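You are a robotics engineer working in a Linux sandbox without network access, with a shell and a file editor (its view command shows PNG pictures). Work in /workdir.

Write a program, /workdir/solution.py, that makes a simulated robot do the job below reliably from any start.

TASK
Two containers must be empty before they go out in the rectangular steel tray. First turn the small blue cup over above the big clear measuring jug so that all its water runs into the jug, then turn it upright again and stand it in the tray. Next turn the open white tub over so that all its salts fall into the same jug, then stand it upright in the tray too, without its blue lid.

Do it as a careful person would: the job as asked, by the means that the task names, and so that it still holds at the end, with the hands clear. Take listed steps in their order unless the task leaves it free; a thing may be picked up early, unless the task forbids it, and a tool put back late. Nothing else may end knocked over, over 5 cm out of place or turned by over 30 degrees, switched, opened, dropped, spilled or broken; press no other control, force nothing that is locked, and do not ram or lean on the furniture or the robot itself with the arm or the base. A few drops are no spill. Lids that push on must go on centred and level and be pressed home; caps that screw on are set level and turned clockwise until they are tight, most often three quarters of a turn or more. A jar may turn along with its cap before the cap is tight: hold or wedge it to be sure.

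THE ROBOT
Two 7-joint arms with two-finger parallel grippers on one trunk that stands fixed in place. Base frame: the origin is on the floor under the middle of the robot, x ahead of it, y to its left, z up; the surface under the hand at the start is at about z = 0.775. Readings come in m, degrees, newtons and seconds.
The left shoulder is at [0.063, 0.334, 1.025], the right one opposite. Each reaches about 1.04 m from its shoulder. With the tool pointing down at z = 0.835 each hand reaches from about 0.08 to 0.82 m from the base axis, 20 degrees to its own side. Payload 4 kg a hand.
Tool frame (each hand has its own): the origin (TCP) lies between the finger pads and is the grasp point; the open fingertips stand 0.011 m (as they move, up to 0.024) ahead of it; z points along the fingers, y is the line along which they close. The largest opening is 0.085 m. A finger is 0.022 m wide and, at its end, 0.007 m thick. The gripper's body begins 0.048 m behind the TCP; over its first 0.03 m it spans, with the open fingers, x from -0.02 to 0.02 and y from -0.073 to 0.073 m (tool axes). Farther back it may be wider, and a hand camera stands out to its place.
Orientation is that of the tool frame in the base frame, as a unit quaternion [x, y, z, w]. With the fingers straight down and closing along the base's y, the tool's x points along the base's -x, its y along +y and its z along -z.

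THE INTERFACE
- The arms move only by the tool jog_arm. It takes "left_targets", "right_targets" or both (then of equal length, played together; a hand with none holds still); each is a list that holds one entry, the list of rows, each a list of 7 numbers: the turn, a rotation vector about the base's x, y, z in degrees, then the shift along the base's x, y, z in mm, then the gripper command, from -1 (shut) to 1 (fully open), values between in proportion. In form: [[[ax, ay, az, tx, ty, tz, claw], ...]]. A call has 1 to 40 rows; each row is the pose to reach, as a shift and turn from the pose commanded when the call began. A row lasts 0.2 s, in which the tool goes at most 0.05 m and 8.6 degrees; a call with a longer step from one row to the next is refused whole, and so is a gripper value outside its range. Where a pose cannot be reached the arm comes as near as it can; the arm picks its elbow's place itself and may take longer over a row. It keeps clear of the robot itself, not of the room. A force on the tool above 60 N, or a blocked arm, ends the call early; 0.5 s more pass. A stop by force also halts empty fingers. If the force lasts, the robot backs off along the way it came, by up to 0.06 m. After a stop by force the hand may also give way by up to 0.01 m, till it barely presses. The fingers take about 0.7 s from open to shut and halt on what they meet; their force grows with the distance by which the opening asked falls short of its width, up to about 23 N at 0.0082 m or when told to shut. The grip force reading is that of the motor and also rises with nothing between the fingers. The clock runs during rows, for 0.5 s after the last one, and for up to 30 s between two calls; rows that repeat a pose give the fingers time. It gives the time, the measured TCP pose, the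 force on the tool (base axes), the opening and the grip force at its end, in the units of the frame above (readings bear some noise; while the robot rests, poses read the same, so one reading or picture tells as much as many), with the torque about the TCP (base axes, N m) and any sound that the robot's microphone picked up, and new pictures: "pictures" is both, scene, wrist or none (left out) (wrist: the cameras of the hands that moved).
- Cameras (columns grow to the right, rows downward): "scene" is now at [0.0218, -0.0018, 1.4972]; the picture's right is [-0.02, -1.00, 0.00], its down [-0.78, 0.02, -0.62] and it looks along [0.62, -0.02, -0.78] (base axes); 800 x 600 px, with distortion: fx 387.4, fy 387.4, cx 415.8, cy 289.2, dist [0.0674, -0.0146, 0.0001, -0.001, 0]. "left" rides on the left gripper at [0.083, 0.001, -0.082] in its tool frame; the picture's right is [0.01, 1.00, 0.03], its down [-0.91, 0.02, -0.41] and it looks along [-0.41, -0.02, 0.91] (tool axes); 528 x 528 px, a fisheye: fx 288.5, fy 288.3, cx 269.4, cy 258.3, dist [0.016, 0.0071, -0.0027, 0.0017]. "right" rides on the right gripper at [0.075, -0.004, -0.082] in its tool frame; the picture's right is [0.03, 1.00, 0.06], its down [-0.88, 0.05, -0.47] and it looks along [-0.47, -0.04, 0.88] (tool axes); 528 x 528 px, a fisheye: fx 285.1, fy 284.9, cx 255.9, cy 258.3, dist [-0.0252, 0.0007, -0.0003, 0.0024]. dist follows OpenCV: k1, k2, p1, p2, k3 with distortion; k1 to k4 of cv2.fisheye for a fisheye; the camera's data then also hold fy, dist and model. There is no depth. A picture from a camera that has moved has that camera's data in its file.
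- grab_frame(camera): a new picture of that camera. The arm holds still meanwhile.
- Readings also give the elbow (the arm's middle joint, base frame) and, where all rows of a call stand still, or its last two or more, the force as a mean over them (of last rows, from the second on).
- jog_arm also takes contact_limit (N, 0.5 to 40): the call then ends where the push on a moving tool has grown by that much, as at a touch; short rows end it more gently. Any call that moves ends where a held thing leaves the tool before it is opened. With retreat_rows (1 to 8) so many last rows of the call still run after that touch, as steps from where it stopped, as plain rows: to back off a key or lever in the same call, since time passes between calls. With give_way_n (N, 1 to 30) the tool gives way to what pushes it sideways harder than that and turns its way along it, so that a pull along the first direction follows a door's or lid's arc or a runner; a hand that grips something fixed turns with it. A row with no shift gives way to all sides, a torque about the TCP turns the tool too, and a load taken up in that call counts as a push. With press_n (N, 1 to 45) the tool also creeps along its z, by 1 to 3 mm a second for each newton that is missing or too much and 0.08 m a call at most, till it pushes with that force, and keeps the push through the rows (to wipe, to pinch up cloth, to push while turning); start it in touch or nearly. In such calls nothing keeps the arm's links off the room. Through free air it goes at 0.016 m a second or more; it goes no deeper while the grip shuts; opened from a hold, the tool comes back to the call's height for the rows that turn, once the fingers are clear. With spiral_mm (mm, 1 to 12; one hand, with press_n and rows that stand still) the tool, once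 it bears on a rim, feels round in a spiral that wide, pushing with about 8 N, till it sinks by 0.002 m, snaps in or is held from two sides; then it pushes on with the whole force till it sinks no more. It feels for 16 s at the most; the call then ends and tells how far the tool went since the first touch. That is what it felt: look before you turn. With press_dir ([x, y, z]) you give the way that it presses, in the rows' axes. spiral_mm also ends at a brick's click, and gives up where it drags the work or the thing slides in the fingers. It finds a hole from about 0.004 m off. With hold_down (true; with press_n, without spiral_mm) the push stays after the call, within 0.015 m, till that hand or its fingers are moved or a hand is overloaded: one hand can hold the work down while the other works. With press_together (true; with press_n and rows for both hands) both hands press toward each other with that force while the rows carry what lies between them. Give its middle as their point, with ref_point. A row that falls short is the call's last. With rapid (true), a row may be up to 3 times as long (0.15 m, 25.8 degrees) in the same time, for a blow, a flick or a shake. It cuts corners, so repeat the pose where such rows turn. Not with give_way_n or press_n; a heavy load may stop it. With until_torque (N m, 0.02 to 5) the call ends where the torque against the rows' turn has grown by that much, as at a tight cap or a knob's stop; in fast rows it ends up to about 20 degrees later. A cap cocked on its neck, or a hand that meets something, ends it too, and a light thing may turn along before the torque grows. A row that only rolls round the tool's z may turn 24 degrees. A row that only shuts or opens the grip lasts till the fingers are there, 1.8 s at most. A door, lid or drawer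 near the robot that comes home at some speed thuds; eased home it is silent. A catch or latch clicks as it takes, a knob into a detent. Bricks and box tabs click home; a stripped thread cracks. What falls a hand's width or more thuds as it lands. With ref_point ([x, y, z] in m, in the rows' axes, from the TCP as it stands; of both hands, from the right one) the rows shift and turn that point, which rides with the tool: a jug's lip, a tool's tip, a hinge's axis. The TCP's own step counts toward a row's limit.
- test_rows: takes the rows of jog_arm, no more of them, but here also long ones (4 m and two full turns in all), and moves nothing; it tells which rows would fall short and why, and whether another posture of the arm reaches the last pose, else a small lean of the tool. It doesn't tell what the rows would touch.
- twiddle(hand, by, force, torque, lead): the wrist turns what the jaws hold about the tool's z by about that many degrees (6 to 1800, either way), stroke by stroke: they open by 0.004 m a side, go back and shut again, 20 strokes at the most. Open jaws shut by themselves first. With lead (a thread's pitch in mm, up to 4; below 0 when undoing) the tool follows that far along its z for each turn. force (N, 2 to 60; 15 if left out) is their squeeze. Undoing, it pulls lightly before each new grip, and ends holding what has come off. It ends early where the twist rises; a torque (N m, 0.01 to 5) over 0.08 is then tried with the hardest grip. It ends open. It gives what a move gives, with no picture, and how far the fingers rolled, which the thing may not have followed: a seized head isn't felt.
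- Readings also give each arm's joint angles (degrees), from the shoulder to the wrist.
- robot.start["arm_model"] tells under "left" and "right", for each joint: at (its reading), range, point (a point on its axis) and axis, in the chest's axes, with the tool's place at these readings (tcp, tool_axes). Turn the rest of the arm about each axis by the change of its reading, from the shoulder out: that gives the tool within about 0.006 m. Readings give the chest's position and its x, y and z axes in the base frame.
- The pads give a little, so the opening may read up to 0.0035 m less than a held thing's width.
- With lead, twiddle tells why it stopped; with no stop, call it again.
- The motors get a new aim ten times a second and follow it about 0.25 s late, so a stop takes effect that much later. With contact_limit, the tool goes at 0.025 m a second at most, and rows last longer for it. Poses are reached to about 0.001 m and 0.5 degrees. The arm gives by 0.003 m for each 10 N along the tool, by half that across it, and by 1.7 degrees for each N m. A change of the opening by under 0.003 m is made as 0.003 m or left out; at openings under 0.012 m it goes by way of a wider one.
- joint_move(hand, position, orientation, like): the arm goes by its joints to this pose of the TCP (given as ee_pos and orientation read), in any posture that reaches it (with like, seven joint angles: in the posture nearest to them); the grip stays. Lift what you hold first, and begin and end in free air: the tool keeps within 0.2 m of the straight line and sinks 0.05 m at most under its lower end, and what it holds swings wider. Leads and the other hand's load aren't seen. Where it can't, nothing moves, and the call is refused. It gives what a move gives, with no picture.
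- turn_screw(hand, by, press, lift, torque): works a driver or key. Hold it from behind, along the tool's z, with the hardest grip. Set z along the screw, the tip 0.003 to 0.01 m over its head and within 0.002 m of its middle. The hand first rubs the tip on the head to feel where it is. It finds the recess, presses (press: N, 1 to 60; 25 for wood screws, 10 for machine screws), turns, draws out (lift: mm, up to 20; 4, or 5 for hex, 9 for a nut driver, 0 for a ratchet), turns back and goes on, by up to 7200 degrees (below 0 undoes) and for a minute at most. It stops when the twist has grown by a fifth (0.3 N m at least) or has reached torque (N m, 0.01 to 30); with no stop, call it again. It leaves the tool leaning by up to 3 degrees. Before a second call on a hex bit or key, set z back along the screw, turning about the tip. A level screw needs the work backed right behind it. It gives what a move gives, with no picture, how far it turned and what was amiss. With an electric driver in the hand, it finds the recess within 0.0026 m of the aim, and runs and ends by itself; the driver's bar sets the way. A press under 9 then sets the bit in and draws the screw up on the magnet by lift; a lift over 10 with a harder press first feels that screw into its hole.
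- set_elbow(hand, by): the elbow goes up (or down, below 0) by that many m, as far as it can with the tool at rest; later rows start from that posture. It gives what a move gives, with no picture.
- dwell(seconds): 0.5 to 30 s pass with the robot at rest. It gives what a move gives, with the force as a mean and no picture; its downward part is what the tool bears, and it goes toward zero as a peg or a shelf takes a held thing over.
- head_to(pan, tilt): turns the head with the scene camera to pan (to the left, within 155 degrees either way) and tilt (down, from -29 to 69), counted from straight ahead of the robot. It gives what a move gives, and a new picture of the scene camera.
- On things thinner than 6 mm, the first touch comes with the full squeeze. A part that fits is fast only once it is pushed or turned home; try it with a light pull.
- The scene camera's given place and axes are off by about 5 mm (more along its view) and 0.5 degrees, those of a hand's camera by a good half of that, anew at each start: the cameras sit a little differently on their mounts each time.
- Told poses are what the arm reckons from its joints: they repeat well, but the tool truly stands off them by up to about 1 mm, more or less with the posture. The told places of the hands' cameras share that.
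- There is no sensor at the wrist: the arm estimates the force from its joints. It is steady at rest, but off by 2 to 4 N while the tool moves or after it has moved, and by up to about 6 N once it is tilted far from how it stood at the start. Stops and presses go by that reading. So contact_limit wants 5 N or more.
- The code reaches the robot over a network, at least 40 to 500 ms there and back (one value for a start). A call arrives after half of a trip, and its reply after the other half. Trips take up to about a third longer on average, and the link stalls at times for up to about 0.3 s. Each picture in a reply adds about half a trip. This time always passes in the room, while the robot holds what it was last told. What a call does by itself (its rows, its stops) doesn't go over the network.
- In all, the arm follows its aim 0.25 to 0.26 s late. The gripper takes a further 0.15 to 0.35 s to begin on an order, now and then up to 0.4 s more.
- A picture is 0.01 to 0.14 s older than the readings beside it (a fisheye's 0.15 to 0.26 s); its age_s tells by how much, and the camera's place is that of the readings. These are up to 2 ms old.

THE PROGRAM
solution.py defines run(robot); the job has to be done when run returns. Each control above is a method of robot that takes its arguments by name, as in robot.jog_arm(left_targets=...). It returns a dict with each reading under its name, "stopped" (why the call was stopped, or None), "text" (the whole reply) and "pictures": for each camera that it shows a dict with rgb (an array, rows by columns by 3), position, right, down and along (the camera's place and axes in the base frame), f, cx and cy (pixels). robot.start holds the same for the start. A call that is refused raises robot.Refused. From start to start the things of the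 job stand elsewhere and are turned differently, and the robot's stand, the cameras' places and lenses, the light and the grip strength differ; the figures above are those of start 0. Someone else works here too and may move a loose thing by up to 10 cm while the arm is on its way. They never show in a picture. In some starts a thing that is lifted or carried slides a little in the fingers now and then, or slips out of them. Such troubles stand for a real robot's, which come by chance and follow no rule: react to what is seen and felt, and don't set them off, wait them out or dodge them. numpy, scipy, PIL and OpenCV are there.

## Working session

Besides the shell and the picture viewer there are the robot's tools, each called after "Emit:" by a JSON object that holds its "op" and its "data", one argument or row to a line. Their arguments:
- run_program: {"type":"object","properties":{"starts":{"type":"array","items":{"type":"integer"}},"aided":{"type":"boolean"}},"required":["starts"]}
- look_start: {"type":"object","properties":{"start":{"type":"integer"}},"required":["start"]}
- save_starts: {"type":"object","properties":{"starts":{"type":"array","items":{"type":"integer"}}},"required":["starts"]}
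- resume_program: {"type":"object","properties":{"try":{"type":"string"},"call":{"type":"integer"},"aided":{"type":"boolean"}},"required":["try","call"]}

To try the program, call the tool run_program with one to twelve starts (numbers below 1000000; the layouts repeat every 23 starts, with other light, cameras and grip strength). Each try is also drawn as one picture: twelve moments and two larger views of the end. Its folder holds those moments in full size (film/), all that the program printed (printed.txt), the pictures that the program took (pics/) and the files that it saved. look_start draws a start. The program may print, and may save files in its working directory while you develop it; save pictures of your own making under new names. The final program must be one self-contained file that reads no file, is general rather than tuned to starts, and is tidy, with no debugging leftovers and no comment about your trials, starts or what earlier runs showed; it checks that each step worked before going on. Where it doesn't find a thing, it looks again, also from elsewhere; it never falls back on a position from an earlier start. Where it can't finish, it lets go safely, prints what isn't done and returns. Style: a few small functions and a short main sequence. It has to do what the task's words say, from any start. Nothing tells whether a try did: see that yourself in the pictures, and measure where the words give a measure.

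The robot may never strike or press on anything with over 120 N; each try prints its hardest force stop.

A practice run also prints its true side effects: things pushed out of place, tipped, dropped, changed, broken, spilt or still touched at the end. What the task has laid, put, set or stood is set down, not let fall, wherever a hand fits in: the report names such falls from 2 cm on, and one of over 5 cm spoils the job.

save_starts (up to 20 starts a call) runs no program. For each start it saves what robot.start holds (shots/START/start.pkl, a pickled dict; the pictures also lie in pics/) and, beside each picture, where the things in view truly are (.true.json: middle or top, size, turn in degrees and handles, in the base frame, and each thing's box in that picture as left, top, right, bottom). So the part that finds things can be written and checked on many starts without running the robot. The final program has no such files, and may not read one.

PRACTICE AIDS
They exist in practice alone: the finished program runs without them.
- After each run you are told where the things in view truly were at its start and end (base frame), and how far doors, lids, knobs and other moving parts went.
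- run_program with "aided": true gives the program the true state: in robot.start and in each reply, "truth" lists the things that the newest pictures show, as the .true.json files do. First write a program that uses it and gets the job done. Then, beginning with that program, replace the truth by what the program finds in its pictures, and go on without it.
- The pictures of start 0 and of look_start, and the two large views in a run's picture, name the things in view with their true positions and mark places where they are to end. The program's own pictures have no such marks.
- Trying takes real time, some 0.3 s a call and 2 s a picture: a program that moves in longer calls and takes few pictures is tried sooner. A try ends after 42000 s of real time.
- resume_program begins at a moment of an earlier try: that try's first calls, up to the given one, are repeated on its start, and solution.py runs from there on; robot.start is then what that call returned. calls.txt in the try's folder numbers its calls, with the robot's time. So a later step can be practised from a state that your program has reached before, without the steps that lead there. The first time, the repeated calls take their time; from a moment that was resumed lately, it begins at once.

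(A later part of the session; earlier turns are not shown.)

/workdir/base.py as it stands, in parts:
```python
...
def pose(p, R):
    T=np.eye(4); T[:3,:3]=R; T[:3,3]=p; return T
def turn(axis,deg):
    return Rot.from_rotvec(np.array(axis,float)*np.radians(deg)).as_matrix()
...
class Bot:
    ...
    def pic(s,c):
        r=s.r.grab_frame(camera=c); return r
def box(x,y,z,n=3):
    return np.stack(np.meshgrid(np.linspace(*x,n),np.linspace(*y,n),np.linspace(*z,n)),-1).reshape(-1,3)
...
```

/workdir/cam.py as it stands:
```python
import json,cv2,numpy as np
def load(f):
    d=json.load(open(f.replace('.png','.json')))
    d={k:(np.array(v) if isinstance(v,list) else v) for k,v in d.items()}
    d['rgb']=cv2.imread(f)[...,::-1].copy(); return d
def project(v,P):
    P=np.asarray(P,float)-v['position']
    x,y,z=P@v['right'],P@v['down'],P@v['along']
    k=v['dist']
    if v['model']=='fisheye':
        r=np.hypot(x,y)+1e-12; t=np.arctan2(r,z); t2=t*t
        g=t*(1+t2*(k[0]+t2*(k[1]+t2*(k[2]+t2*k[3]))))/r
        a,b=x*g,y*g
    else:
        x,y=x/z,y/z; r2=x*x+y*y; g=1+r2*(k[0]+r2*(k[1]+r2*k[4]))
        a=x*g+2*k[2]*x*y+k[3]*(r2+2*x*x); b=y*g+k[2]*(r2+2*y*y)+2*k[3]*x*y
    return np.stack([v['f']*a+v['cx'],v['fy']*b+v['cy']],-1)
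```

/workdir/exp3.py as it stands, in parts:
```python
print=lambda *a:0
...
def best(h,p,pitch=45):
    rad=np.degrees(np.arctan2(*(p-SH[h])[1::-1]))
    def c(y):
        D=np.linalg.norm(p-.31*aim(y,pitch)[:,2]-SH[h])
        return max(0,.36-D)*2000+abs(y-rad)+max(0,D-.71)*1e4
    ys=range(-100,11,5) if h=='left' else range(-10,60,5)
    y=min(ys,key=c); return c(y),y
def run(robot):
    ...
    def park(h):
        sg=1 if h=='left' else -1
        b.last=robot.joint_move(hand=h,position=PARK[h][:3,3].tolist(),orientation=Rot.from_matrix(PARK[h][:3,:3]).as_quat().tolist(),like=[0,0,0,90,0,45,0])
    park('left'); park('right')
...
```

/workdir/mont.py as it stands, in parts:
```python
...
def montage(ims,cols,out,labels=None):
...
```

Emit:
{"op": "run_program", "data": {
  "starts": [12,13,14,15,16,17,18,19,20,21,22,57],
  "aided": true
}}

```text
start 12: the program ran to its end; ended at 64 s after 37 calls; force stops 0; side effects: none; picture: runs/009_start12/film.png
truly, at the start (base frame, m): blue dosing cup middle [0.518, -0.187, 0.78], turned 102.0 degrees; measuring jug middle [0.585, 0.045, 0.833], turned -54.0 degrees; dressing tray top [0.359, 0.196, 0.762], turned -127.0 degrees; salts tub middle [0.258, -0.172, 0.787], turned -131.0 degrees; dressing tray middle [0.359, 0.196, 0.779], turned -127.0 degrees; Sunday lid middle [0.565, 0.204, 0.783], turned to -0.0 degrees (shut 0.0, open 125.0); steel gallipot middle [0.506, 0.316, 0.776], turned 165.0 degrees; Saturday lid middle [0.59, 0.194, 0.783], turned to -0.0 degrees (shut 0.0, open 125.0); Friday lid middle [0.615, 0.184, 0.783], turned to -0.0 degrees (shut 0.0, open 125.0); Thursday lid middle [0.639, 0.174, 0.783], turned to -0.0 degrees (shut 0.0, open 125.0)
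truly, at the end (base frame, m): blue dosing cup middle [0.518, -0.187, 0.78], turned 102.0 degrees; measuring jug middle [0.585, 0.045, 0.833], turned -54.0 degrees; dressing tray top [0.359, 0.196, 0.762], turned -127.0 degrees; salts tub middle [0.258, -0.172, 0.787], turned -131.0 degrees; tub lid middle [0.429, -0.387, 0.765], turned 119.0 degrees; steel gallipot middle [0.506, 0.316, 0.776], turned 165.0 degrees
truly, parts that move: Sunday lid turns from 0 (shut) to 125 (open) degrees: -0 at the start, -0 to -0 on the way, -0 at the end; Saturday lid turns from 0 (shut) to 125 (open) degrees: -0 at the start, -0 to -0 on the way, -0 at the end; Friday lid turns from 0 (shut) to 125 (open) degrees: -0 at the start, -0 to -0 on the way, -0 at the end; Thursday lid turns from 0 (shut) to 125 (open) degrees: -0 at the start, -0 to -0 on the way, -0 at the end; Wednesday lid turns from 0 (shut) to 125 (open) degrees: -0 at the start, -0 to -0 on the way, -0 at the end; Tuesday lid turns from 0 (shut) to 125 (open) degrees: -0 at the start, -0 to -0 on the way, -0 at the end; Monday lid turns from 0 (shut) to 125 (open) degrees: -0 at the start, -0 to -0 on the way, -0 at the end; tweezer arm turns from 0 (shut) to 2 (open) degrees: -0 at the start, -0 to -0 on the way, -0 at the end

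start 13: the program ran to its end; ended at 65 s after 34 calls; force stops 0; side effects: none; picture: runs/009_start13/film.png
truly, at the start (base frame, m): blue dosing cup middle [0.349, -0.298, 0.768], turned 173.0 degrees; measuring jug middle [0.463, -0.25, 0.821], turned 87.0 degrees; dressing tray top [0.411, 0.292, 0.75], turned -152.0 degrees; salts tub middle [0.261, -0.24, 0.776], turned 106.0 degrees; tub lid middle [0.42, -0.47, 0.754], turned -141.0 degrees; gauze swab middle [0.594, -0.322, 0.749], its own corners [[0.623, -0.28, 0.75], [0.552, -0.293, 0.748], [0.565, -0.364, 0.748], [0.636, -0.351, 0.749]], 100% lying open; clear plastic bag middle [0.591, -0.355, 0.749]; plaster strip middle [0.616, -0.361, 0.747], its own corners [[0.666, -0.298, 0.747], [0.578, -0.289, 0.747], [0.565, -0.425, 0.747], [0.654, -0.434, 0.747]], 100% lying open; burn gel sachet middle [0.575, -0.47, 0.749]
truly, at the end (base frame, m): blue dosing cup middle [0.349, -0.298, 0.768], turned 173.0 degrees; measuring jug middle [0.463, -0.25, 0.821], turned 87.0 degrees; dressing tray top [0.411, 0.292, 0.75], turned -152.0 degrees; salts tub middle [0.261, -0.24, 0.776], turned 106.0 degrees; dressing tray middle [0.411, 0.292, 0.767], turned -152.0 degrees
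truly, parts that move: Sunday lid turns from 0 (shut) to 125 (open) degrees: -0 at the start, -0 to -0 on the way, -0 at the end; Saturday lid turns from 0 (shut) to 125 (open) degrees: -0 at the start, -0 to -0 on the way, -0 at the end; Friday lid turns from 0 (shut) to 125 (open) degrees: -0 at the start, -0 to -0 on the way, -0 at the end; Thursday lid turns from 0 (shut) to 125 (open) degrees: -0 at the start, -0 to -0 on the way, -0 at the end; Wednesday lid turns from 0 (shut) to 125 (open) degrees: -0 at the start, -0 to -0 on the way, -0 at the end; Tuesday lid turns from 0 (shut) to 125 (open) degrees: -0 at the start, -0 to -0 on the way, -0 at the end; Monday lid turns from 0 (shut) to 125 (open) degrees: -0 at the start, -0 to -0 on the way, -0 at the end

start 14: the program ran to its end; ended at 62 s after 37 calls; force stops 0; side effects: none; picture: runs/009_start14/film.png
truly, at the start (base frame, m): blue dosing cup middle [0.684, -0.287, 0.709], turned -25.0 degrees; measuring jug middle [0.69, -0.077, 0.756], turned -18.0 degrees; dressing tray top [0.77, 0.3, 0.692], turned -98.0 degrees; salts tub middle [0.589, -0.287, 0.715], turned -83.0 degrees
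truly, at the end (base frame, m): blue dosing cup middle [0.684, -0.287, 0.709], turned -25.0 degrees; measuring jug middle [0.69, -0.077, 0.756], turned -18.0 degrees; dressing tray top [0.77, 0.3, 0.692], turned -98.0 degrees; salts tub middle [0.589, -0.287, 0.715], turned -83.0 degrees
truly, parts that move: Sunday lid turns from 0 (shut) to 125 (open) degrees: -0 at the start, -0 to -0 on the way, -0 at the end; Saturday lid turns from 0 (shut) to 125 (open) degrees: -0 at the start, -0 to -0 on the way, -0 at the end; Friday lid turns from 0 (shut) to 125 (open) degrees: -0 at the start, -0 to -0 on the way, -0 at the end; Thursday lid turns from 0 (shut) to 125 (open) degrees: -0 at the start, -0 to -0 on the way, -0 at the end; Wednesday lid turns from 0 (shut) to 125 (open) degrees: -0 at the start, -0 to -0 on the way, -0 at the end; Tuesday lid turns from 0 (shut) to 125 (open) degrees: -0 at the start, -0 to -0 on the way, -0 at the end; Monday lid turns from 0 (shut) to 125 (open) degrees: -0 at the start, -0 to -0 on the way, -0 at the end; thermometer key slides from 0 (shut) to 2 (open) mm: -0 at the start, -0 to -0 on the way, -0 at the end

start 15: the program ran to its end; ended at 58 s after 37 calls; force stops 0; side effects: none; picture: runs/009_start15/film.png
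truly, at the start (base frame, m): blue dosing cup middle [0.469, -0.35, 0.793], turned -142.0 degrees; measuring jug middle [0.566, -0.001, 0.847], turned -72.0 degrees; dressing tray top [0.62, 0.379, 0.774], turned -75.0 degrees; salts tub middle [0.737, -0.222, 0.8], turned -172.0 degrees
truly, at the end (base frame, m): blue dosing cup middle [0.469, -0.35, 0.793], turned -142.0 degrees; measuring jug middle [0.566, -0.001, 0.847], turned -72.0 degrees; dressing tray top [0.62, 0.379, 0.774], turned -75.0 degrees; salts tub middle [0.737, -0.222, 0.8], turned -172.0 degrees
truly, parts that move: Sunday lid turns from 0 (shut) to 125 (open) degrees: -0 at the start, -0 to -0 on the way, -0 at the end; Saturday lid turns from 0 (shut) to 125 (open) degrees: -0 at the start, -0 to -0 on the way, -0 at the end; Friday lid turns from 0 (shut) to 125 (open) degrees: -0 at the start, -0 to -0 on the way, -0 at the end; Monday lid turns from 0 (shut) to 125 (open) degrees: -0 at the start, -0 to -0 on the way, -0 at the end; Tuesday lid turns from 0 (shut) to 125 (open) degrees: -0 at the start, -0 to -0 on the way, -0 at the end; Wednesday lid turns from 0 (shut) to 125 (open) degrees: -0 at the start, -0 to -0 on the way, -0 at the end; Thursday lid turns from 0 (shut) to 125 (open) degrees: -0 at the start, -0 to -0 on the way, -0 at the end; thermometer key slides from 0 (shut) to 2 (open) mm: -0 at the start, -0 to -0 on the way, -0 at the end

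start 16: the program ran to its end; ended at 78 s after 37 calls; force stops 0; side effects: none; picture: runs/009_start16/film.png
truly, at the start (base frame, m): blue dosing cup middle [0.44, -0.353, 0.727], turned -138.0 degrees; measuring jug middle [0.511, -0.132, 0.776], turned -98.0 degrees; dressing tray top [0.428, 0.208, 0.709], turned 87.0 degrees; salts tub middle [0.274, -0.401, 0.733], turned -16.0 degrees
truly, at the end (base frame, m): blue dosing cup middle [0.44, -0.353, 0.727], turned -138.0 degrees; measuring jug middle [0.511, -0.132, 0.776], turned -98.0 degrees; dressing tray top [0.428, 0.208, 0.709], turned 87.0 degrees; salts tub middle [0.274, -0.401, 0.733], turned -16.0 degrees
truly, parts that move: Monday lid turns from 0 (shut) to 125 (open) degrees: -0 at the start, -0 to -0 on the way, -0 at the end; Tuesday lid turns from 0 (shut) to 125 (open) degrees: -0 at the start, -0 to -0 on the way, -0 at the end; Sunday lid turns from 0 (shut) to 125 (open) degrees: -0 at the start, -0 to -0 on the way, -0 at the end; Saturday lid turns from 0 (shut) to 125 (open) degrees: -0 at the start, -0 to -0 on the way, -0 at the end; Friday lid turns from 0 (shut) to 125 (open) degrees: -0 at the start, -0 to -0 on the way, -0 at the end; Thursday lid turns from 0 (shut) to 125 (open) degrees: -0 at the start, -0 to -0 on the way, -0 at the end; tweezer arm turns from 0 (shut) to 2 (open) degrees: -0 at the start, -0 to -0 on the way, -0 at the end; Wednesday lid turns from 0 (shut) to 125 (open) degrees: -0 at the start, -0 to -0 on the way, -0 at the end

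start 17: the program ran to its end; ended at 63 s after 37 calls; force stops 0; side effects: none; picture: runs/009_start17/film.png
truly, at the start (base frame, m): blue dosing cup middle [0.307, -0.322, 0.724], turned -97.0 degrees; measuring jug middle [0.406, -0.033, 0.774], turned -165.0 degrees; dressing tray top [0.339, 0.315, 0.707], turned -76.0 degrees; salts tub middle [0.444, -0.223, 0.731], turned -66.0 degrees; steel gallipot middle [0.503, 0.221, 0.721], turned -160.0 degrees; Sunday lid middle [0.541, 0.069, 0.727], turned to -0.0 degrees (shut 0.0, open 125.0)
truly, at the end (base frame, m): blue dosing cup middle [0.307, -0.322, 0.724], turned -97.0 degrees; measuring jug middle [0.406, -0.033, 0.774], turned -165.0 degrees; dressing tray top [0.339, 0.315, 0.707], turned -76.0 degrees; salts tub middle [0.444, -0.223, 0.731], turned -66.0 degrees
truly, parts that move: Sunday lid turns from 0 (shut) to 125 (open) degrees: -0 at the start, -0 to -0 on the way, -0 at the end; Saturday lid turns from 0 (shut) to 125 (open) degrees: -0 at the start, -0 to -0 on the way, -0 at the end; Friday lid turns from 0 (shut) to 125 (open) degrees: -0 at the start, -0 to -0 on the way, -0 at the end; Thursday lid turns from 0 (shut) to 125 (open) degrees: -0 at the start, -0 to -0 on the way, -0 at the end; Wednesday lid turns from 0 (shut) to 125 (open) degrees: -0 at the start, -0 to -0 on the way, -0 at the end; Tuesday lid turns from 0 (shut) to 125 (open) degrees: -0 at the start, -0 to -0 on the way, -0 at the end; Monday lid turns from 0 (shut) to 125 (open) degrees: -0 at the start, -0 to -0 on the way, -0 at the end

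start 18: the program ran to its end; ended at 60 s after 34 calls; force stops 0; side effects: none; picture: runs/009_start18/film.png
truly, at the start (base frame, m): blue dosing cup middle [0.297, -0.114, 0.801], turned 121.0 degrees; measuring jug middle [0.448, -0.064, 0.855], turned 95.0 degrees; dressing tray top [0.307, 0.28, 0.782], turned 84.0 degrees; salts tub middle [0.38, -0.333, 0.808], turned 8.0 degrees; dressing tray middle [0.307, 0.28, 0.799], turned 84.0 degrees
truly, at the end (base frame, m): blue dosing cup middle [0.297, -0.114, 0.801], turned 121.0 degrees; measuring jug middle [0.448, -0.064, 0.855], turned 95.0 degrees; dressing tray top [0.307, 0.28, 0.782], turned 84.0 degrees; salts tub middle [0.38, -0.333, 0.808], turned 8.0 degrees; steel gallipot middle [0.527, 0.33, 0.797], turned -170.0 degrees; dressing tray middle [0.307, 0.28, 0.799], turned 84.0 degrees; tub lid middle [0.51, -0.429, 0.785], turned -146.0 degrees; teaspoon middle [0.478, 0.476, 0.786], turned -114.0 degrees
truly, parts that move: Sunday lid turns from 0 (shut) to 125 (open) degrees: -0 at the start, -0 to -0 on the way, -0 at the end; Saturday lid turns from 0 (shut) to 125 (open) degrees: -0 at the start, -0 to -0 on the way, -0 at the end; Friday lid turns from 0 (shut) to 125 (open) degrees: -0 at the start, -0 to -0 on the way, -0 at the end; Thursday lid turns from 0 (shut) to 125 (open) degrees: -0 at the start, -0 to -0 on the way, -0 at the end; Wednesday lid turns from 0 (shut) to 125 (open) degrees: -0 at the start, -0 to -0 on the way, -0 at the end; Tuesday lid turns from 0 (shut) to 125 (open) degrees: -0 at the start, -0 to -0 on the way, -0 at the end; Monday lid turns from 0 (shut) to 125 (open) degrees: -0 at the start, -0 to -0 on the way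, -0 at the end; tweezer arm turns from 0 (shut) to 2 (open) degrees: -0 at the start, -0 to -0 on the way, -0 at the end

start 19: the program ran to its end; ended at 57 s after 37 calls; force stops 0; side effects: none; picture: runs/009_start19/film.png
truly, at the start (base frame, m): blue dosing cup middle [0.501, -0.302, 0.779], turned -169.0 degrees; measuring jug middle [0.776, 0.044, 0.833], turned 83.0 degrees; dressing tray top [0.463, 0.384, 0.76], turned 47.0 degrees; salts tub middle [0.449, -0.228, 0.786], turned -80.0 degrees
truly, at the end (base frame, m): blue dosing cup middle [0.501, -0.302, 0.779], turned -169.0 degrees; measuring jug middle [0.776, 0.044, 0.833], turned 83.0 degrees; dressing tray top [0.463, 0.384, 0.76], turned 47.0 degrees; salts tub middle [0.449, -0.228, 0.786], turned -80.0 degrees; dressing tray middle [0.463, 0.384, 0.778], turned 47.0 degrees
truly, parts that move: Sunday lid turns from 0 (shut) to 125 (open) degrees: -0 at the start, -0 to -0 on the way, -0 at the end; Saturday lid turns from 0 (shut) to 125 (open) degrees: -0 at the start, -0 to -0 on the way, -0 at the end; Friday lid turns from 0 (shut) to 125 (open) degrees: -0 at the start, -0 to -0 on the way, -0 at the end; Thursday lid turns from 0 (shut) to 125 (open) degrees: -0 at the start, -0 to -0 on the way, -0 at the end; Wednesday lid turns from 0 (shut) to 125 (open) degrees: -0 at the start, -0 to -0 on the way, -0 at the end; Tuesday lid turns from 0 (shut) to 125 (open) degrees: -0 at the start, -0 to -0 on the way, -0 at the end; Monday lid turns from 0 (shut) to 125 (open) degrees: -0 at the start, -0 to -0 on the way, -0 at the end

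start 20: the program ran to its end; ended at 75 s after 37 calls; force stops 0; side effects: none; picture: runs/009_start20/film.png
truly, at the start (base frame, m): blue dosing cup middle [0.327, 0.0, 0.706], turned 68.0 degrees; measuring jug middle [0.557, 0.086, 0.754], turned 85.0 degrees; dressing tray top [0.362, 0.322, 0.69], turned 89.0 degrees; salts tub middle [0.285, -0.086, 0.712], turned 117.0 degrees
truly, at the end (base frame, m): blue dosing cup middle [0.327, 0.0, 0.706], turned 68.0 degrees; measuring jug middle [0.557, 0.086, 0.754], turned 85.0 degrees; dressing tray top [0.362, 0.322, 0.69], turned 89.0 degrees; salts tub middle [0.285, -0.086, 0.712], turned 117.0 degrees
truly, parts that move: Sunday lid turns from 0 (shut) to 125 (open) degrees: -0 at the start, -0 to -0 on the way, -0 at the end; Friday lid turns from 0 (shut) to 125 (open) degrees: -0 at the start, -0 to -0 on the way, -0 at the end; Thursday lid turns from 0 (shut) to 125 (open) degrees: -0 at the start, -0 to -0 on the way, -0 at the end; Saturday lid turns from 0 (shut) to 125 (open) degrees: -0 at the start, -0 to -0 on the way, -0 at the end; Wednesday lid turns from 0 (shut) to 125 (open) degrees: -0 at the start, -0 to -0 on the way, -0 at the end; Tuesday lid turns from 0 (shut) to 125 (open) degrees: -0 at the start, -0 to -0 on the way, -0 at the end; Monday lid turns from 0 (shut) to 125 (open) degrees: -0 at the start, -0 to -0 on the way, -0 at the end

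start 21: the program ran to its end; ended at 55 s after 34 calls; force stops 0; side effects: none; picture: runs/009_start21/film.png
truly, at the start (base frame, m): blue dosing cup middle [0.433, -0.304, 0.694], turned -102.0 degrees; measuring jug middle [0.558, 0.003, 0.742], turned 85.0 degrees; dressing tray top [0.577, 0.322, 0.678], turned -114.0 degrees; salts tub middle [0.548, -0.16, 0.701], turned 65.0 degrees
truly, at the end (base frame, m): blue dosing cup middle [0.433, -0.304, 0.694], turned -102.0 degrees; measuring jug middle [0.558, 0.003, 0.742], turned 85.0 degrees; dressing tray top [0.577, 0.322, 0.678], turned -114.0 degrees; salts tub middle [0.548, -0.16, 0.701], turned 65.0 degrees
truly, parts that move: Sunday lid turns from 0 (shut) to 125 (open) degrees: -0 at the start, -0 to -0 on the way, -0 at the end; Saturday lid turns from 0 (shut) to 125 (open) degrees: -0 at the start, -0 to -0 on the way, -0 at the end; Friday lid turns from 0 (shut) to 125 (open) degrees: -0 at the start, -0 to -0 on the way, -0 at the end; Monday lid turns from 0 (shut) to 125 (open) degrees: -0 at the start, -0 to -0 on the way, -0 at the end; Tuesday lid turns from 0 (shut) to 125 (open) degrees: -0 at the start, -0 to -0 on the way, -0 at the end; Wednesday lid turns from 0 (shut) to 125 (open) degrees: -0 at the start, -0 to -0 on the way, -0 at the end; Thursday lid turns from 0 (shut) to 125 (open) degrees: -0 at the start, -0 to -0 on the way, -0 at the end

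start 22: the program ran to its end; ended at 62 s after 37 calls; force stops 0; side effects: none; picture: runs/009_start22/film.png
truly, at the start (base frame, m): blue dosing cup middle [0.511, -0.025, 0.73], turned -86.0 degrees; measuring jug middle [0.807, 0.129, 0.779], turned 41.0 degrees; dressing tray top [0.475, 0.281, 0.713], turned -5.0 degrees; salts tub middle [0.474, -0.312, 0.736], turned 176.0 degrees; dressing tray middle [0.475, 0.281, 0.729], turned -5.0 degrees
truly, at the end (base frame, m): blue dosing cup middle [0.511, -0.025, 0.73], turned -86.0 degrees; measuring jug middle [0.807, 0.129, 0.779], turned 41.0 degrees; dressing tray top [0.475, 0.281, 0.713], turned -5.0 degrees; salts tub middle [0.474, -0.312, 0.736], turned 176.0 degrees
truly, parts that move: Sunday lid turns from 0 (shut) to 125 (open) degrees: -0 at the start, -0 to -0 on the way, -0 at the end; Saturday lid turns from 0 (shut) to 125 (open) degrees: -0 at the start, -0 to -0 on the way, -0 at the end; Friday lid turns from 0 (shut) to 125 (open) degrees: -0 at the start, -0 to -0 on the way, -0 at the end; Thursday lid turns from 0 (shut) to 125 (open) degrees: -0 at the start, -0 to -0 on the way, -0 at the end; Wednesday lid turns from 0 (shut) to 125 (open) degrees: -0 at the start, -0 to -0 on the way, -0 at the end; Tuesday lid turns from 0 (shut) to 125 (open) degrees: -0 at the start, -0 to -0 on the way, -0 at the end; Monday lid turns from 0 (shut) to 125 (open) degrees: -0 at the start, -0 to -0 on the way, -0 at the end; tweezer arm turns from 0 (shut) to 2 (open) degrees: -0 at the start, -0 to -0 on the way, -0 at the end

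start 57: the program ran to its end; ended at 65 s after 39 calls; force stops 0; side effects: none; picture: runs/009_start57/film.png
truly, at the start (base frame, m): blue dosing cup middle [0.733, -0.348, 0.727], turned -136.0 degrees; measuring jug middle [0.899, -0.053, 0.777], turned 48.0 degrees; dressing tray top [0.605, 0.31, 0.71], turned 113.0 degrees; salts tub middle [0.634, -0.109, 0.734], turned 49.0 degrees; dressing tray middle [0.605, 0.31, 0.726], turned 113.0 degrees
truly, at the end (base frame, m): blue dosing cup middle [0.733, -0.348, 0.727], turned -136.0 degrees; measuring jug middle [0.899, -0.053, 0.777], turned 48.0 degrees; dressing tray top [0.605, 0.31, 0.71], turned 113.0 degrees; salts tub middle [0.634, -0.109, 0.734], turned 49.0 degrees
truly, parts that move: Sunday lid turns from 0 (shut) to 125 (open) degrees: -0 at the start, -0 to -0 on the way, -0 at the end; Saturday lid turns from 0 (shut) to 125 (open) degrees: -0 at the start, -0 to -0 on the way, -0 at the end; Friday lid turns from 0 (shut) to 125 (open) degrees: -0 at the start, -0 to -0 on the way, -0 at the end; Thursday lid turns from 0 (shut) to 125 (open) degrees: -0 at the start, -0 to -0 on the way, -0 at the end; Wednesday lid turns from 0 (shut) to 125 (open) degrees: -0 at the start, -0 to -0 on the way, -0 at the end; Tuesday lid turns from 0 (shut) to 125 (open) degrees: -0 at the start, -0 to -0 on the way, -0 at the end; Monday lid turns from 0 (shut) to 125 (open) degrees: -0 at the start, -0 to -0 on the way, -0 at the end; tweezer arm turns from 0 (shut) to 2 (open) degrees: -0 at the start, -0 to -0 on the way, -0 at the end
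```

```bash
cd /workdir; cat > data.py <<'E'
import pickle,glob,numpy as np,re
from base import turn
def logs(pat='runs/00[89]_start*/log.pkl'):
    fs=sorted(glob.glob(pat),key=lambda f:int(re.search(r'start(\d+)',f).group(1)))
    for f in fs: yield int(re.search(r'start(\d+)',f).group(1)),pickle.load(open(f,'rb'))
def true(T):
    "name -> x,y,rim z,scale,yaw"
    J=T['measuring jug']; s=(J['size'][0]+J['size'][2]+T['dressing tray']['size'][0])/(.183+.153+.182); z0=J['foot_top_z'][0]
    m=np.array(J['centre'])-0.016*s*turn([0,0,1],J['yaw'])[:,0]
    o={'jug':[m[0],m[1],J['foot_top_z'][1],s,J['yaw']]}
    for k,n in (('cup','blue dosing cup'),('tub','salts tub')): o[k]=[*T[n]['centre'][:2],T[n]['foot_top_z'][1],s,0]
    t=T['dressing tray']; o['tray']=[*t['top'][:2],z0+.042*s,s,t['yaw']]
    return {k:np.array(v) for k,v in o.items()},z0,s
E
python3 -c "
from data import *
for s,L in logs():
    p=None
    for tag,c,v,rd,T in L[1:]:
        o=true(T)[0]
        if p:
            for k in o:
                if np.abs(o[k]-p[k])[:2].max()>0.003: print(s,k,'moved by',tag,c,rd['clock'],(o[k]-p[k]).round(3))
        p=o
    if s in (0,11,5): print(L[1][3]['left_joint angles'],L[1][3]['right_joint angles'],L[1][3]['right_elbow'])
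"
```

```text
[48.6, -27.7, 50.3, 105.2, -10.2, 59.8, 47.7] [48.5, -27.9, 50.5, 105.3, -10.4, 59.6, 47.6] [-0.0622, -0.479, 1.3991]
[48.7, -27.9, 50.5, 105.2, -10.3, 59.6, 47.0] [47.9, -27.5, 50.2, 105.2, -10.8, 59.7, 48.0] [-0.0619, -0.476, 1.4004]
6 jug moved by measuring jug low left 52.1 [-4.70e-02 -3.40e-02  0.00e+00  0.00e+00 -3.59e+02]
6 jug moved by dressing tray high left 56.4 [-0.009 -0.007  0.     0.     0.   ]
7 jug moved by measuring jug high left 46.6 [-0.037 -0.044  0.     0.     2.   ]
7 jug moved by measuring jug low left 48.2 [-0.015 -0.018  0.     0.     1.   ]
[48.1, -27.3, 50.6, 105.0, -11.1, 60.1, 48.5] [48.9, -27.8, 50.7, 105.0, -10.2, 59.9, 47.5] [-0.0601, -0.48, 1.3991]
```

```bash
cd /workdir; cat > vis.py <<'E'
import cv2, numpy as np
from scipy.optimize import minimize
from cam import project
from base import turn
# half length, half width, corner radius, height
SHAPE={'cup':(.0225,.0225,.0225,.045),'tub':(.036,.036,.036,.0595),'jug':(.063,.063,.063,.153),'tray':(.1035,.056,.022,.041)}
def edges(pic):
    rgb=pic['rgb'].astype(np.float32)
    log=np.log(rgb+.25*np.median(rgb)+1)
    out={}
    for name,img,sg in (('grey',log.mean(2),.8),('blue',log[...,2]-log[...,0],1.2)):
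        img=cv2.GaussianBlur(img,(0,0),sg)
        g=np.dstack([cv2.Sobel(img,-1,1,0),cv2.Sobel(img,-1,0,1)])
        p=(g**2).sum(2)
        out[name]=g/np.sqrt(cv2.dilate(p,np.ones((5,5)))+3*np.median(p))[...,None]
    return dict(pic,**out)
def sample(img,uv):
    return cv2.remap(img,uv.astype(np.float32),None,cv2.INTER_LINEAR)
def grid(z,step,box=(.15,1.1,-.62,.62)):
    x,y=np.mgrid[box[0]:box[1]:step,box[2]:box[3]:step]
    return np.dstack([x,y,np.full_like(x,z)])
def plan_view(v,ch,P):
    uv=project(v,P); g=sample(v[ch],uv)
    a,b=((g*d).sum(2) for d in np.gradient(uv,axis=(0,1)))
    e=(a+1j*b)**2
    return e/(abs(e)+1e-9)*(g**2).sum(2)
def table_height(views):
    def agree(z):
        F=[plan_view(v,'grey',grid(z,.004)) for v in views]
        return (abs(sum(F))**2-sum(abs(f)**2 for f in F)).sum()
    zs=np.arange(.64,.86,.005); sc=np.array([agree(z) for z in zs])
    z=zs[sc.argmax()]
    return max(z+np.arange(-.004,.0041,.001),key=agree),sc[abs(zs-z)>.015].max()/sc.max()
def outline(kind,s,yaw,n=120):
    a,b,r,_=np.array(SHAPE[kind])*s
    t=(np.arange(400)+.5)*np.pi/200
    p=r*np.exp(1j*t)+(a-r)*np.sign(np.cos(t))+1j*(b-r)*np.sign(np.sin(t))
    p=np.append(p,p[0]); l=np.append(0,np.cumsum(abs(np.diff(p))))
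    return np.interp(np.arange(n)*l[-1]/n,l,p)*np.exp(1j*np.radians(yaw))
def rim(kind,x,y,z,s,yaw):
    p=outline(kind,s,yaw); return np.c_[x+p.real,y+p.imag,np.full(len(p),z)]
def match(v,kind,P):
    uv=project(v,P); t=np.roll(uv,1,0)-np.roll(uv,-1,0); t/=np.linalg.norm(t,axis=1,keepdims=True)
    g=sample(v['blue' if kind=='cup' else 'grey'],uv[None])[0]
    return ((g**2).sum(1)-2*(g*t).sum(1)**2).mean()
def search(views,kind,z0,s,step=.002):
    P=grid(z0+SHAPE[kind][3]*s,step)
    F=sum(plan_view(v,'blue' if kind=='cup' else 'grey',P) for v in views)/len(views)
    F=np.fft.fft2(F); best=[]
    yaws=range(0,180,3) if kind=='tray' else [0]
    for yaw in yaws:
        p=outline(kind,s,yaw,300)/step; n=-(np.roll(p,1)-np.roll(p,-1))**2; K=np.zeros_like(F)
        np.add.at(K,(np.rint(p.real).astype(int),np.rint(p.imag).astype(int)),n/abs(n)/len(p))
        best.append(cv2.GaussianBlur(np.fft.ifft2(F*np.fft.fft2(K).conj()).real,(0,0),1))
    S=np.array(best); out=[]
    for _ in range(3):
        k,i,j=np.unravel_index(S.argmax(),S.shape)
        out.append((S[k,i,j],np.array([*P[i,j],s,yaws[k]])))
        S[:,max(0,i-15):i+15,max(0,j-15):j+15]=0
    return out
def refine(views,kind,p,free=(1,1,1,1,1)):
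    d=np.array([.002,.002,.003,.03,2*(kind=='tray')])*free; idx=np.flatnonzero(d); D=np.diag(d)[idx]
    f=lambda u:-np.mean([match(v,kind,P) for P in [rim(kind,*(p+u@D))] for v in views])
    r=minimize(f,np.zeros(len(idx)),method='Nelder-Mead',options=dict(initial_simplex=np.vstack([np.zeros(len(idx)),np.eye(len(idx))]),xatol=.03,fatol=1e-3))
    return -r.fun,p+r.x@D
E
cat > t1.py <<'E'
from data import *; from vis import *; import time
np.set_printoptions(suppress=True,linewidth=200,precision=1)
for s,L in logs():
    t=time.time()
    V=[edges(l[2]) for l in L[1:8]]; O,z0,sc=true(L[1][4])
    z,q=table_height(V); line=f'{s} dz {1000*(z-z0):.0f} q{q:.2f}'
    for k in SHAPE:
        R=sorted([refine(V,k,p,(1,1,1,1,1)) for _,p in search(V,k,z,z/.775)],key=lambda a:-a[0])
        e=R[0][1]-O[k]
        line+=f' | {k} {R[0][0]:.2f} {R[1][0]:.2f} '+' '.join('%.0f'%x for x in e[:4]*[1e3,1e3,1e3,100])
    print(line,'%.0fs'%(time.time()-t),flush=True)
E
python3 t1.py
```

```text
0 dz 2 q0.82 | cup 0.50 0.28 1 1 -2 1 | tub 0.30 0.29 2 4 1 -7 | jug 0.26 0.13 -0 0 1 -1 | tray 0.34 0.21 4 -14 10 -6 13s
1 dz 4 q0.79 | cup 0.32 0.23 1 3 1 -4 | tub 0.19 0.15 -4 4 4 -1 | jug 0.27 0.09 -1 -0 1 -1 | tray 0.32 0.22 2 -3 -4 -0 13s
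2 dz 0 q0.87 | cup 0.55 0.43 2 1 -4 -1 | tub 0.46 0.22 3 -1 -7 -7 | jug 0.27 0.07 2 2 -1 -0 | tray 0.40 0.30 4 2 -2 -4 11s
3 dz -1 q0.71 | cup 0.64 0.33 -1 -1 -3 2 | tub 0.24 0.22 -4 -4 -4 -0 | jug 0.26 0.12 -2 0 1 -0 | tray 0.35 0.22 -3 -0 -0 -0 13s
4 dz 2 q0.83 | cup 0.29 0.25 2 3 -5 2 | tub 0.45 0.34 85 436 -23 12 | jug 0.13 0.10 1 0 -1 -2 | tray 0.32 0.30 -1 -22 14 -2 15s
5 dz 0 q0.74 | cup 0.46 0.31 2 -1 -2 1 | tub 0.31 0.30 1 0 -1 -2 | jug 0.17 0.10 3 -1 -1 0 | tray 0.25 0.24 -4 -7 -1 -1 16s
6 dz 9 q0.86 | cup 0.46 0.25 -4 5 9 -4 | tub 0.42 0.32 258 587 -13 10 | jug 0.31 0.06 -5 -0 6 -2 | tray 0.46 0.27 -2 -4 6 -2 13s
7 dz -2 q0.74 | cup 0.42 0.30 1 3 -1 2 | tub 0.38 0.38 2 2 -2 -6 | jug 0.30 0.10 1 1 -2 1 | tray 0.26 0.19 3 10 -4 -1 10s
8 dz 2 q0.82 | cup 0.57 0.35 0 4 -3 0 | tub 0.42 0.23 2 5 -2 -8 | jug 0.19 0.09 -1 4 -2 -3 | tray 0.46 0.27 1 1 -0 -2 9s
9 dz 4 q0.77 | cup 0.48 0.36 -0 -0 -1 1 | tub 0.34 0.26 -4 -1 1 2 | jug 0.23 0.12 -0 0 1 0 | tray 0.42 0.30 -3 -4 4 1 10s
10 dz 5 q0.77 | cup 0.54 0.35 3 4 1 0 | tub 0.60 0.53 3 5 4 -7 | jug 0.38 0.11 1 4 4 -0 | tray 0.50 0.34 1 5 4 -5 10s
11 dz 0 q0.85 | cup 0.45 0.27 -0 -3 -4 -0 | tub 0.54 0.49 200 271 -22 12 | jug 0.25 0.10 -0 0 -1 -1 | tray 0.50 0.29 1 -1 -1 -4 10s
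12 dz 2 q0.72 | cup 0.62 0.33 1 0 -1 2 | tub 0.48 0.30 251 488 -20 13 | jug 0.31 0.11 2 1 0 -1 | tray 0.36 0.27 4 -1 3 -2 13s
13 dz -9 q0.86 | cup 0.40 0.32 0 -0 -8 0 | tub 0.35 0.33 655 649 13 -20 | jug 0.25 0.11 1 1 -4 -2 | tray 0.41 0.31 2 5 -10 -2 10s
14 dz 0 q0.82 | cup 0.52 0.34 0 0 -2 -1 | tub 0.36 0.15 4 2 -1 -9 | jug 0.21 0.11 0 0 -2 -1 | tray 0.57 0.34 -3 -1 -3 -1 10s
15 dz 10 q0.83 | cup 0.41 0.39 -7 4 7 1 | tub 0.41 0.36 -9 2 8 -7 | jug 0.22 0.08 -5 1 5 1 | tray 0.38 0.30 -5 -1 8 -3 9s
16 dz -2 q0.81 | cup 0.53 0.31 -3 -1 -7 0 | tub 0.52 0.36 272 563 -23 12 | jug 0.27 0.10 -1 2 -2 -1 | tray 0.49 0.42 -3 -0 -1 -1 9s
17 dz 4 q0.84 | cup 0.49 0.32 -0 3 -1 1 | tub 0.44 0.42 -2 4 2 -2 | jug 0.30 0.09 -1 4 4 -1 | tray 0.42 0.29 -1 -1 3 -4 11s
18 dz 0 q0.81 | cup 0.49 0.32 -2 -1 -2 2 | tub 0.45 0.40 148 665 -23 16 | jug 0.30 0.10 -1 -1 -1 1 | tray 0.40 0.29 -2 0 -3 1 9s
19 dz 6 q0.85 | cup 0.29 0.27 2 3 -4 1 | tub 0.29 0.28 3 2 5 -9 | jug 0.19 0.10 -0 1 2 -3 | tray 0.34 0.21 -1 -3 3 -0 11s
20 dz -2 q0.76 | cup 0.66 0.38 -1 2 -4 1 | tub 0.35 0.26 -3 1 -3 -1 | jug 0.27 0.09 -0 3 -3 0 | tray 0.49 0.30 1 4 -1 -4 11s
21 dz 0 q0.83 | cup 0.40 0.34 1 4 2 -5 | tub 0.42 0.41 184 421 -20 10 | jug 0.18 0.11 2 1 -2 -2 | tray 0.46 0.32 3 -3 -0 -1 9s
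22 dz -3 q0.84 | cup 0.42 0.32 4 2 -1 1 | tub 0.34 0.28 213 665 -21 13 | jug 0.25 0.11 4 2 -3 1 | tray 0.44 0.41 1 -1 -3 -0 9s
57 dz 0 q0.90 | cup 0.33 0.32 0 -0 -5 -2 | tub 0.29 0.28 407 497 16 -22 | jug 0.24 0.10 3 2 -6 -1 | tray 0.47 0.41 -3 -6 -2 0 11s
```

```bash
cd /workdir; cat > t2.py <<'E'
from data import *; from vis import *; from base import *; from mont import *
ims=[]
for s,L in logs():
    if s not in (0,4,10): continue
    for tag,c,v,rd,T in L[1:]:
        if tag not in ('salts tub low','dressing tray low'): continue
        O=true(T)[0]
        X=pose(rd[c+'_ee_pos'],Rot.from_quat(rd[c+'_orientation']).as_matrix())
        im=v['rgb'][130:470,100:440,::-1].astype(float); im=np.clip(255*(im/np.percentile(im,98))**.7,0,255).astype(np.uint8)
        im=cv2.resize(im,None,fx=1.6,fy=1.6,interpolation=cv2.INTER_CUBIC)
        def dr(P,col,step=1):
            for u in (project(v,P)-[100,130]+.5)*1.6: cv2.circle(im,tuple(u.astype(int)),0,col,-1)
        for sg in (1,-1):
            Q=np.array([[-.011,.0425*sg,-.026],[-.011,.0425*sg,.011],[.011,.0425*sg,.011],[.011,.0495*sg,.011]])
            Q=np.vstack([np.linspace(a,b,12) for a,b in zip(Q,Q[1:])])
            dr(Q@X[:3,:3].T+X[:3,3],(0,0,255))
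        k='tub' if 'tub' in tag else 'tray'
        dr(rim(k,*O[k]),(0,255,0))
        ims.append(im)
montage(ims[::2]+ims[1::2],3,'v/a.png')
E
python3 t2.py
```

```text
(no output)
```

View /workdir/v/a.png

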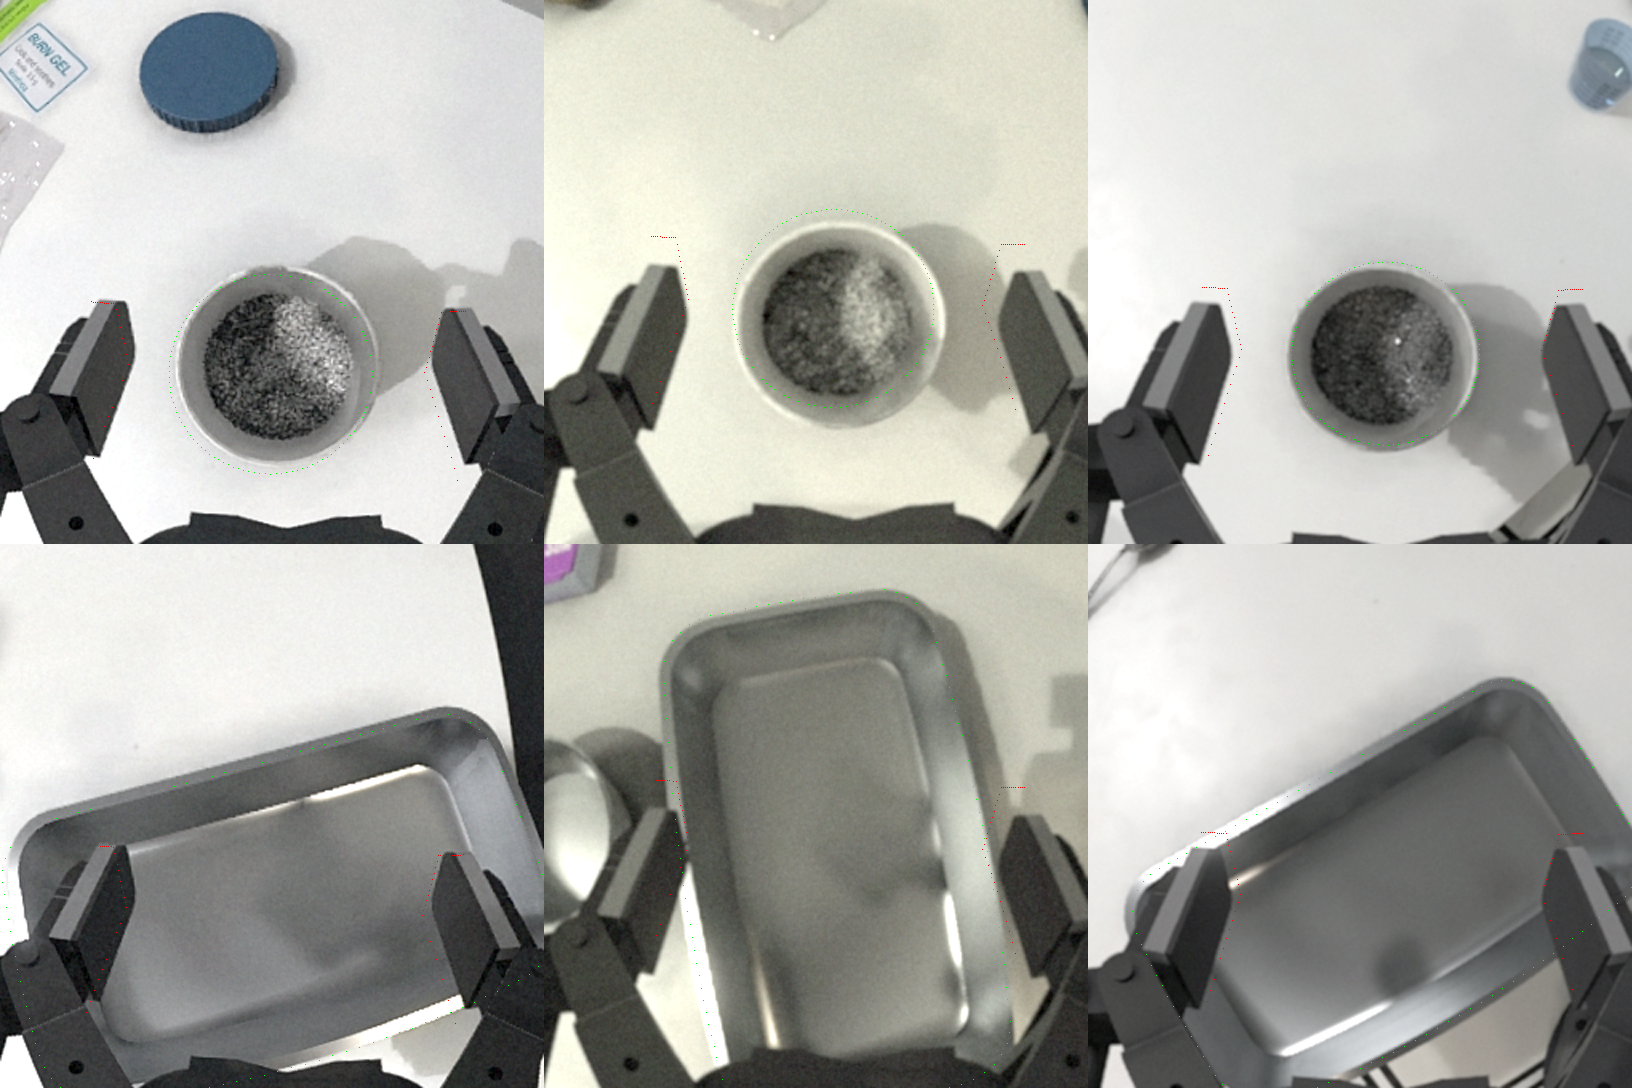

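```bash
cd /workdir; cat >> vis.py <<'E'
def mount_error(views,X,tip=.011,hw=.011):
    "views of one hand camera (last one at tool pose X), open fingers"
    v=views[-1]; g=cv2.GaussianBlur(sum(w['grey'] for w in views),(0,0),1)/len(views)
    C=np.array([[-hw,.0425,tip-.037],[-hw,.0425,tip],[hw,.0425,tip],[hw,.0495,tip]])
    def score(D):
        total=0
        for sg in (1,-1):
            for a,b in zip(C,C[1:]):
                uv=project(v,(np.linspace(a,b,10)[1:-1]*[1,sg,1]-D[:,None])@X[:3,:3].T+X[:3,3])
                t=uv[0,-1]-uv[0,0]
                total=total+(sample(g,uv)@[t[1],-t[0]]).mean(1)*sg/np.linalg.norm(t)
        return total/6
    best=np.zeros(3)
    for step in (.001,.0002):
        D=best+step*np.mgrid[-9:10,-9:10,-9:10].reshape(3,-1).T
        S=score(D); best=D[S.argmax()]
    return best,S.max()
E
cat > t3.py <<'E'
from data import *; from vis import *; from base import *; import sys
np.set_printoptions(suppress=True,linewidth=200,precision=1)
A=[];B=[]
for s,L in logs():
    E={}
    for h in ('left','right'):
        ls=[l for l in L[1:8] if l[1]==h]; rd=ls[-1][3]
        X=pose(rd[h+'_ee_pos'],Rot.from_quat(rd[h+'_orientation']).as_matrix())
        E[h],q=mount_error([edges(l[2]) for l in ls],X,float(sys.argv[1])); A.append([*E[h]*1000,q*100])
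    for k,n in (('tub','salts tub'),('cup','blue dosing cup')):
        ls=[l for l in L[1:] if l[0]==n+' low']
        if not ls: continue
        _,c,v,rd,T=ls[0]; O=true(T)[0]; R=Rot.from_quat(rd[c+'_orientation']).as_matrix()
        row=[]
        for cal in (0,1):
            w=edges(v); w['position']=w['position']+cal*R@E[c]
            P=O[k].copy(); 
            p=search([w],k,P[2]-SHAPE[k][3]*P[3],P[3]); p=min(p,key=lambda a:np.linalg.norm(a[1][:2]-P[:2]))[1]
            q,p=refine([w],k,p,(1,1,0,1,0)); e=p-P
            hd=R[:2,2]/np.linalg.norm(R[:2,2])
            row+=[1000*e[:2]@hd,1000*e[:2]@R[:2,1],100*e[3]/P[3]]
        B.append([k=='cup']+row+[q*100])
A=np.array(A);B=np.array(B); print(A.mean(0),A.std(0),A.min(0),A.max(0))
for k in (0,1):
    b=B[B[:,0]==k,1:]; print('mean',b.mean(0),'\nstd',b.std(0),'\nmin',b.min(0),'\nmax',b.max(0))
E
python3 t3.py 0.008
```

```text
[ 3.9  0.7 -4.9 38.3] [3.1 2.8 4.1 5.8] [ -3.2  -4.2 -10.8  29. ] [10.8  7.4  1.4 50.8]
mean [29.7 -9.1 -0.7 -0.9  1.3  1.1 60.8] 
std [68.8 55.9  3.1  1.   1.5  2.3  7.2] 
min [  -6.9 -168.    -6.1   -3.4   -1.2   -3.3   49.2] 
max [231.9 160.2   7.    1.4   4.5   5.6  77.7]
mean [ 16.4 -15.3   1.4  48.9 -20.5   2.7  73.8] 
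std [ 77.3  71.5   1.8 125.4  77.7   3.4  23.7] 
min [  -5.8 -342.8   -2.    -2.7 -356.6   -8.3   26.2] 
max [370.2   4.    6.  391.9  14.8   8.5  91.7]
```

```bash
cd /workdir; sed -i 's/@\[t\[1\],-t\[0\]\]/@[-t[1],t[0]]/' vis.py; python3 - <<'E'
import re
s=open('/workdir/vis.py').read()
s=s.replace("def search(views,kind,z0,s,step=.002):\n    P=grid(z0+SHAPE[kind][3]*s,step)","def search(views,kind,z0,s,step=.002,box=(.15,1.1,-.62,.62)):\n    P=grid(z0+SHAPE[kind][3]*s,step,box)")
open('/workdir/vis.py','w').write(s)
s=open('/workdir/t3.py').read()
s=s.replace("P[3],P[3]);","P[3],P[3],.001,(P[0]-.07,P[0]+.07,P[1]-.07,P[1]+.07));").replace("p=min(p,key=lambda a:np.linalg.norm(a[1][:2]-P[:2]))[1]","p=p[0][1]")
open('/workdir/t3.py','w').write(s)
E
python3 t3.py 0.008
```

```text
[-7.1  0.  -3.8 14.9] [3.5 7.9 5.5 2.7] [-10.8 -10.8 -10.8   7.7] [ 4.2  9.8  8.8 23.5]
mean [-1.1  0.  -1.2 -8.7 -0.7 -1.6 55.1] 
std [ 2.5  1.8  2.3  4.6  8.7  2.7 13.9] 
min [ -6.9  -2.9  -6.2 -15.5 -12.8  -6.7  23.4] 
max [ 3.8  3.8  2.4  2.8 13.6  5.3 77.7]
mean [-0.6  0.3  1.6 -8.8 -1.  -0.2 86.9] 
std [ 2.5  1.7  1.7  3.6  8.8  2.7 10.7] 
min [ -5.8  -3.5  -0.6 -14.1 -11.6  -6.3  38.5] 
max [ 5.3  4.   6.  -1.5 12.8  3.  91.8]
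```

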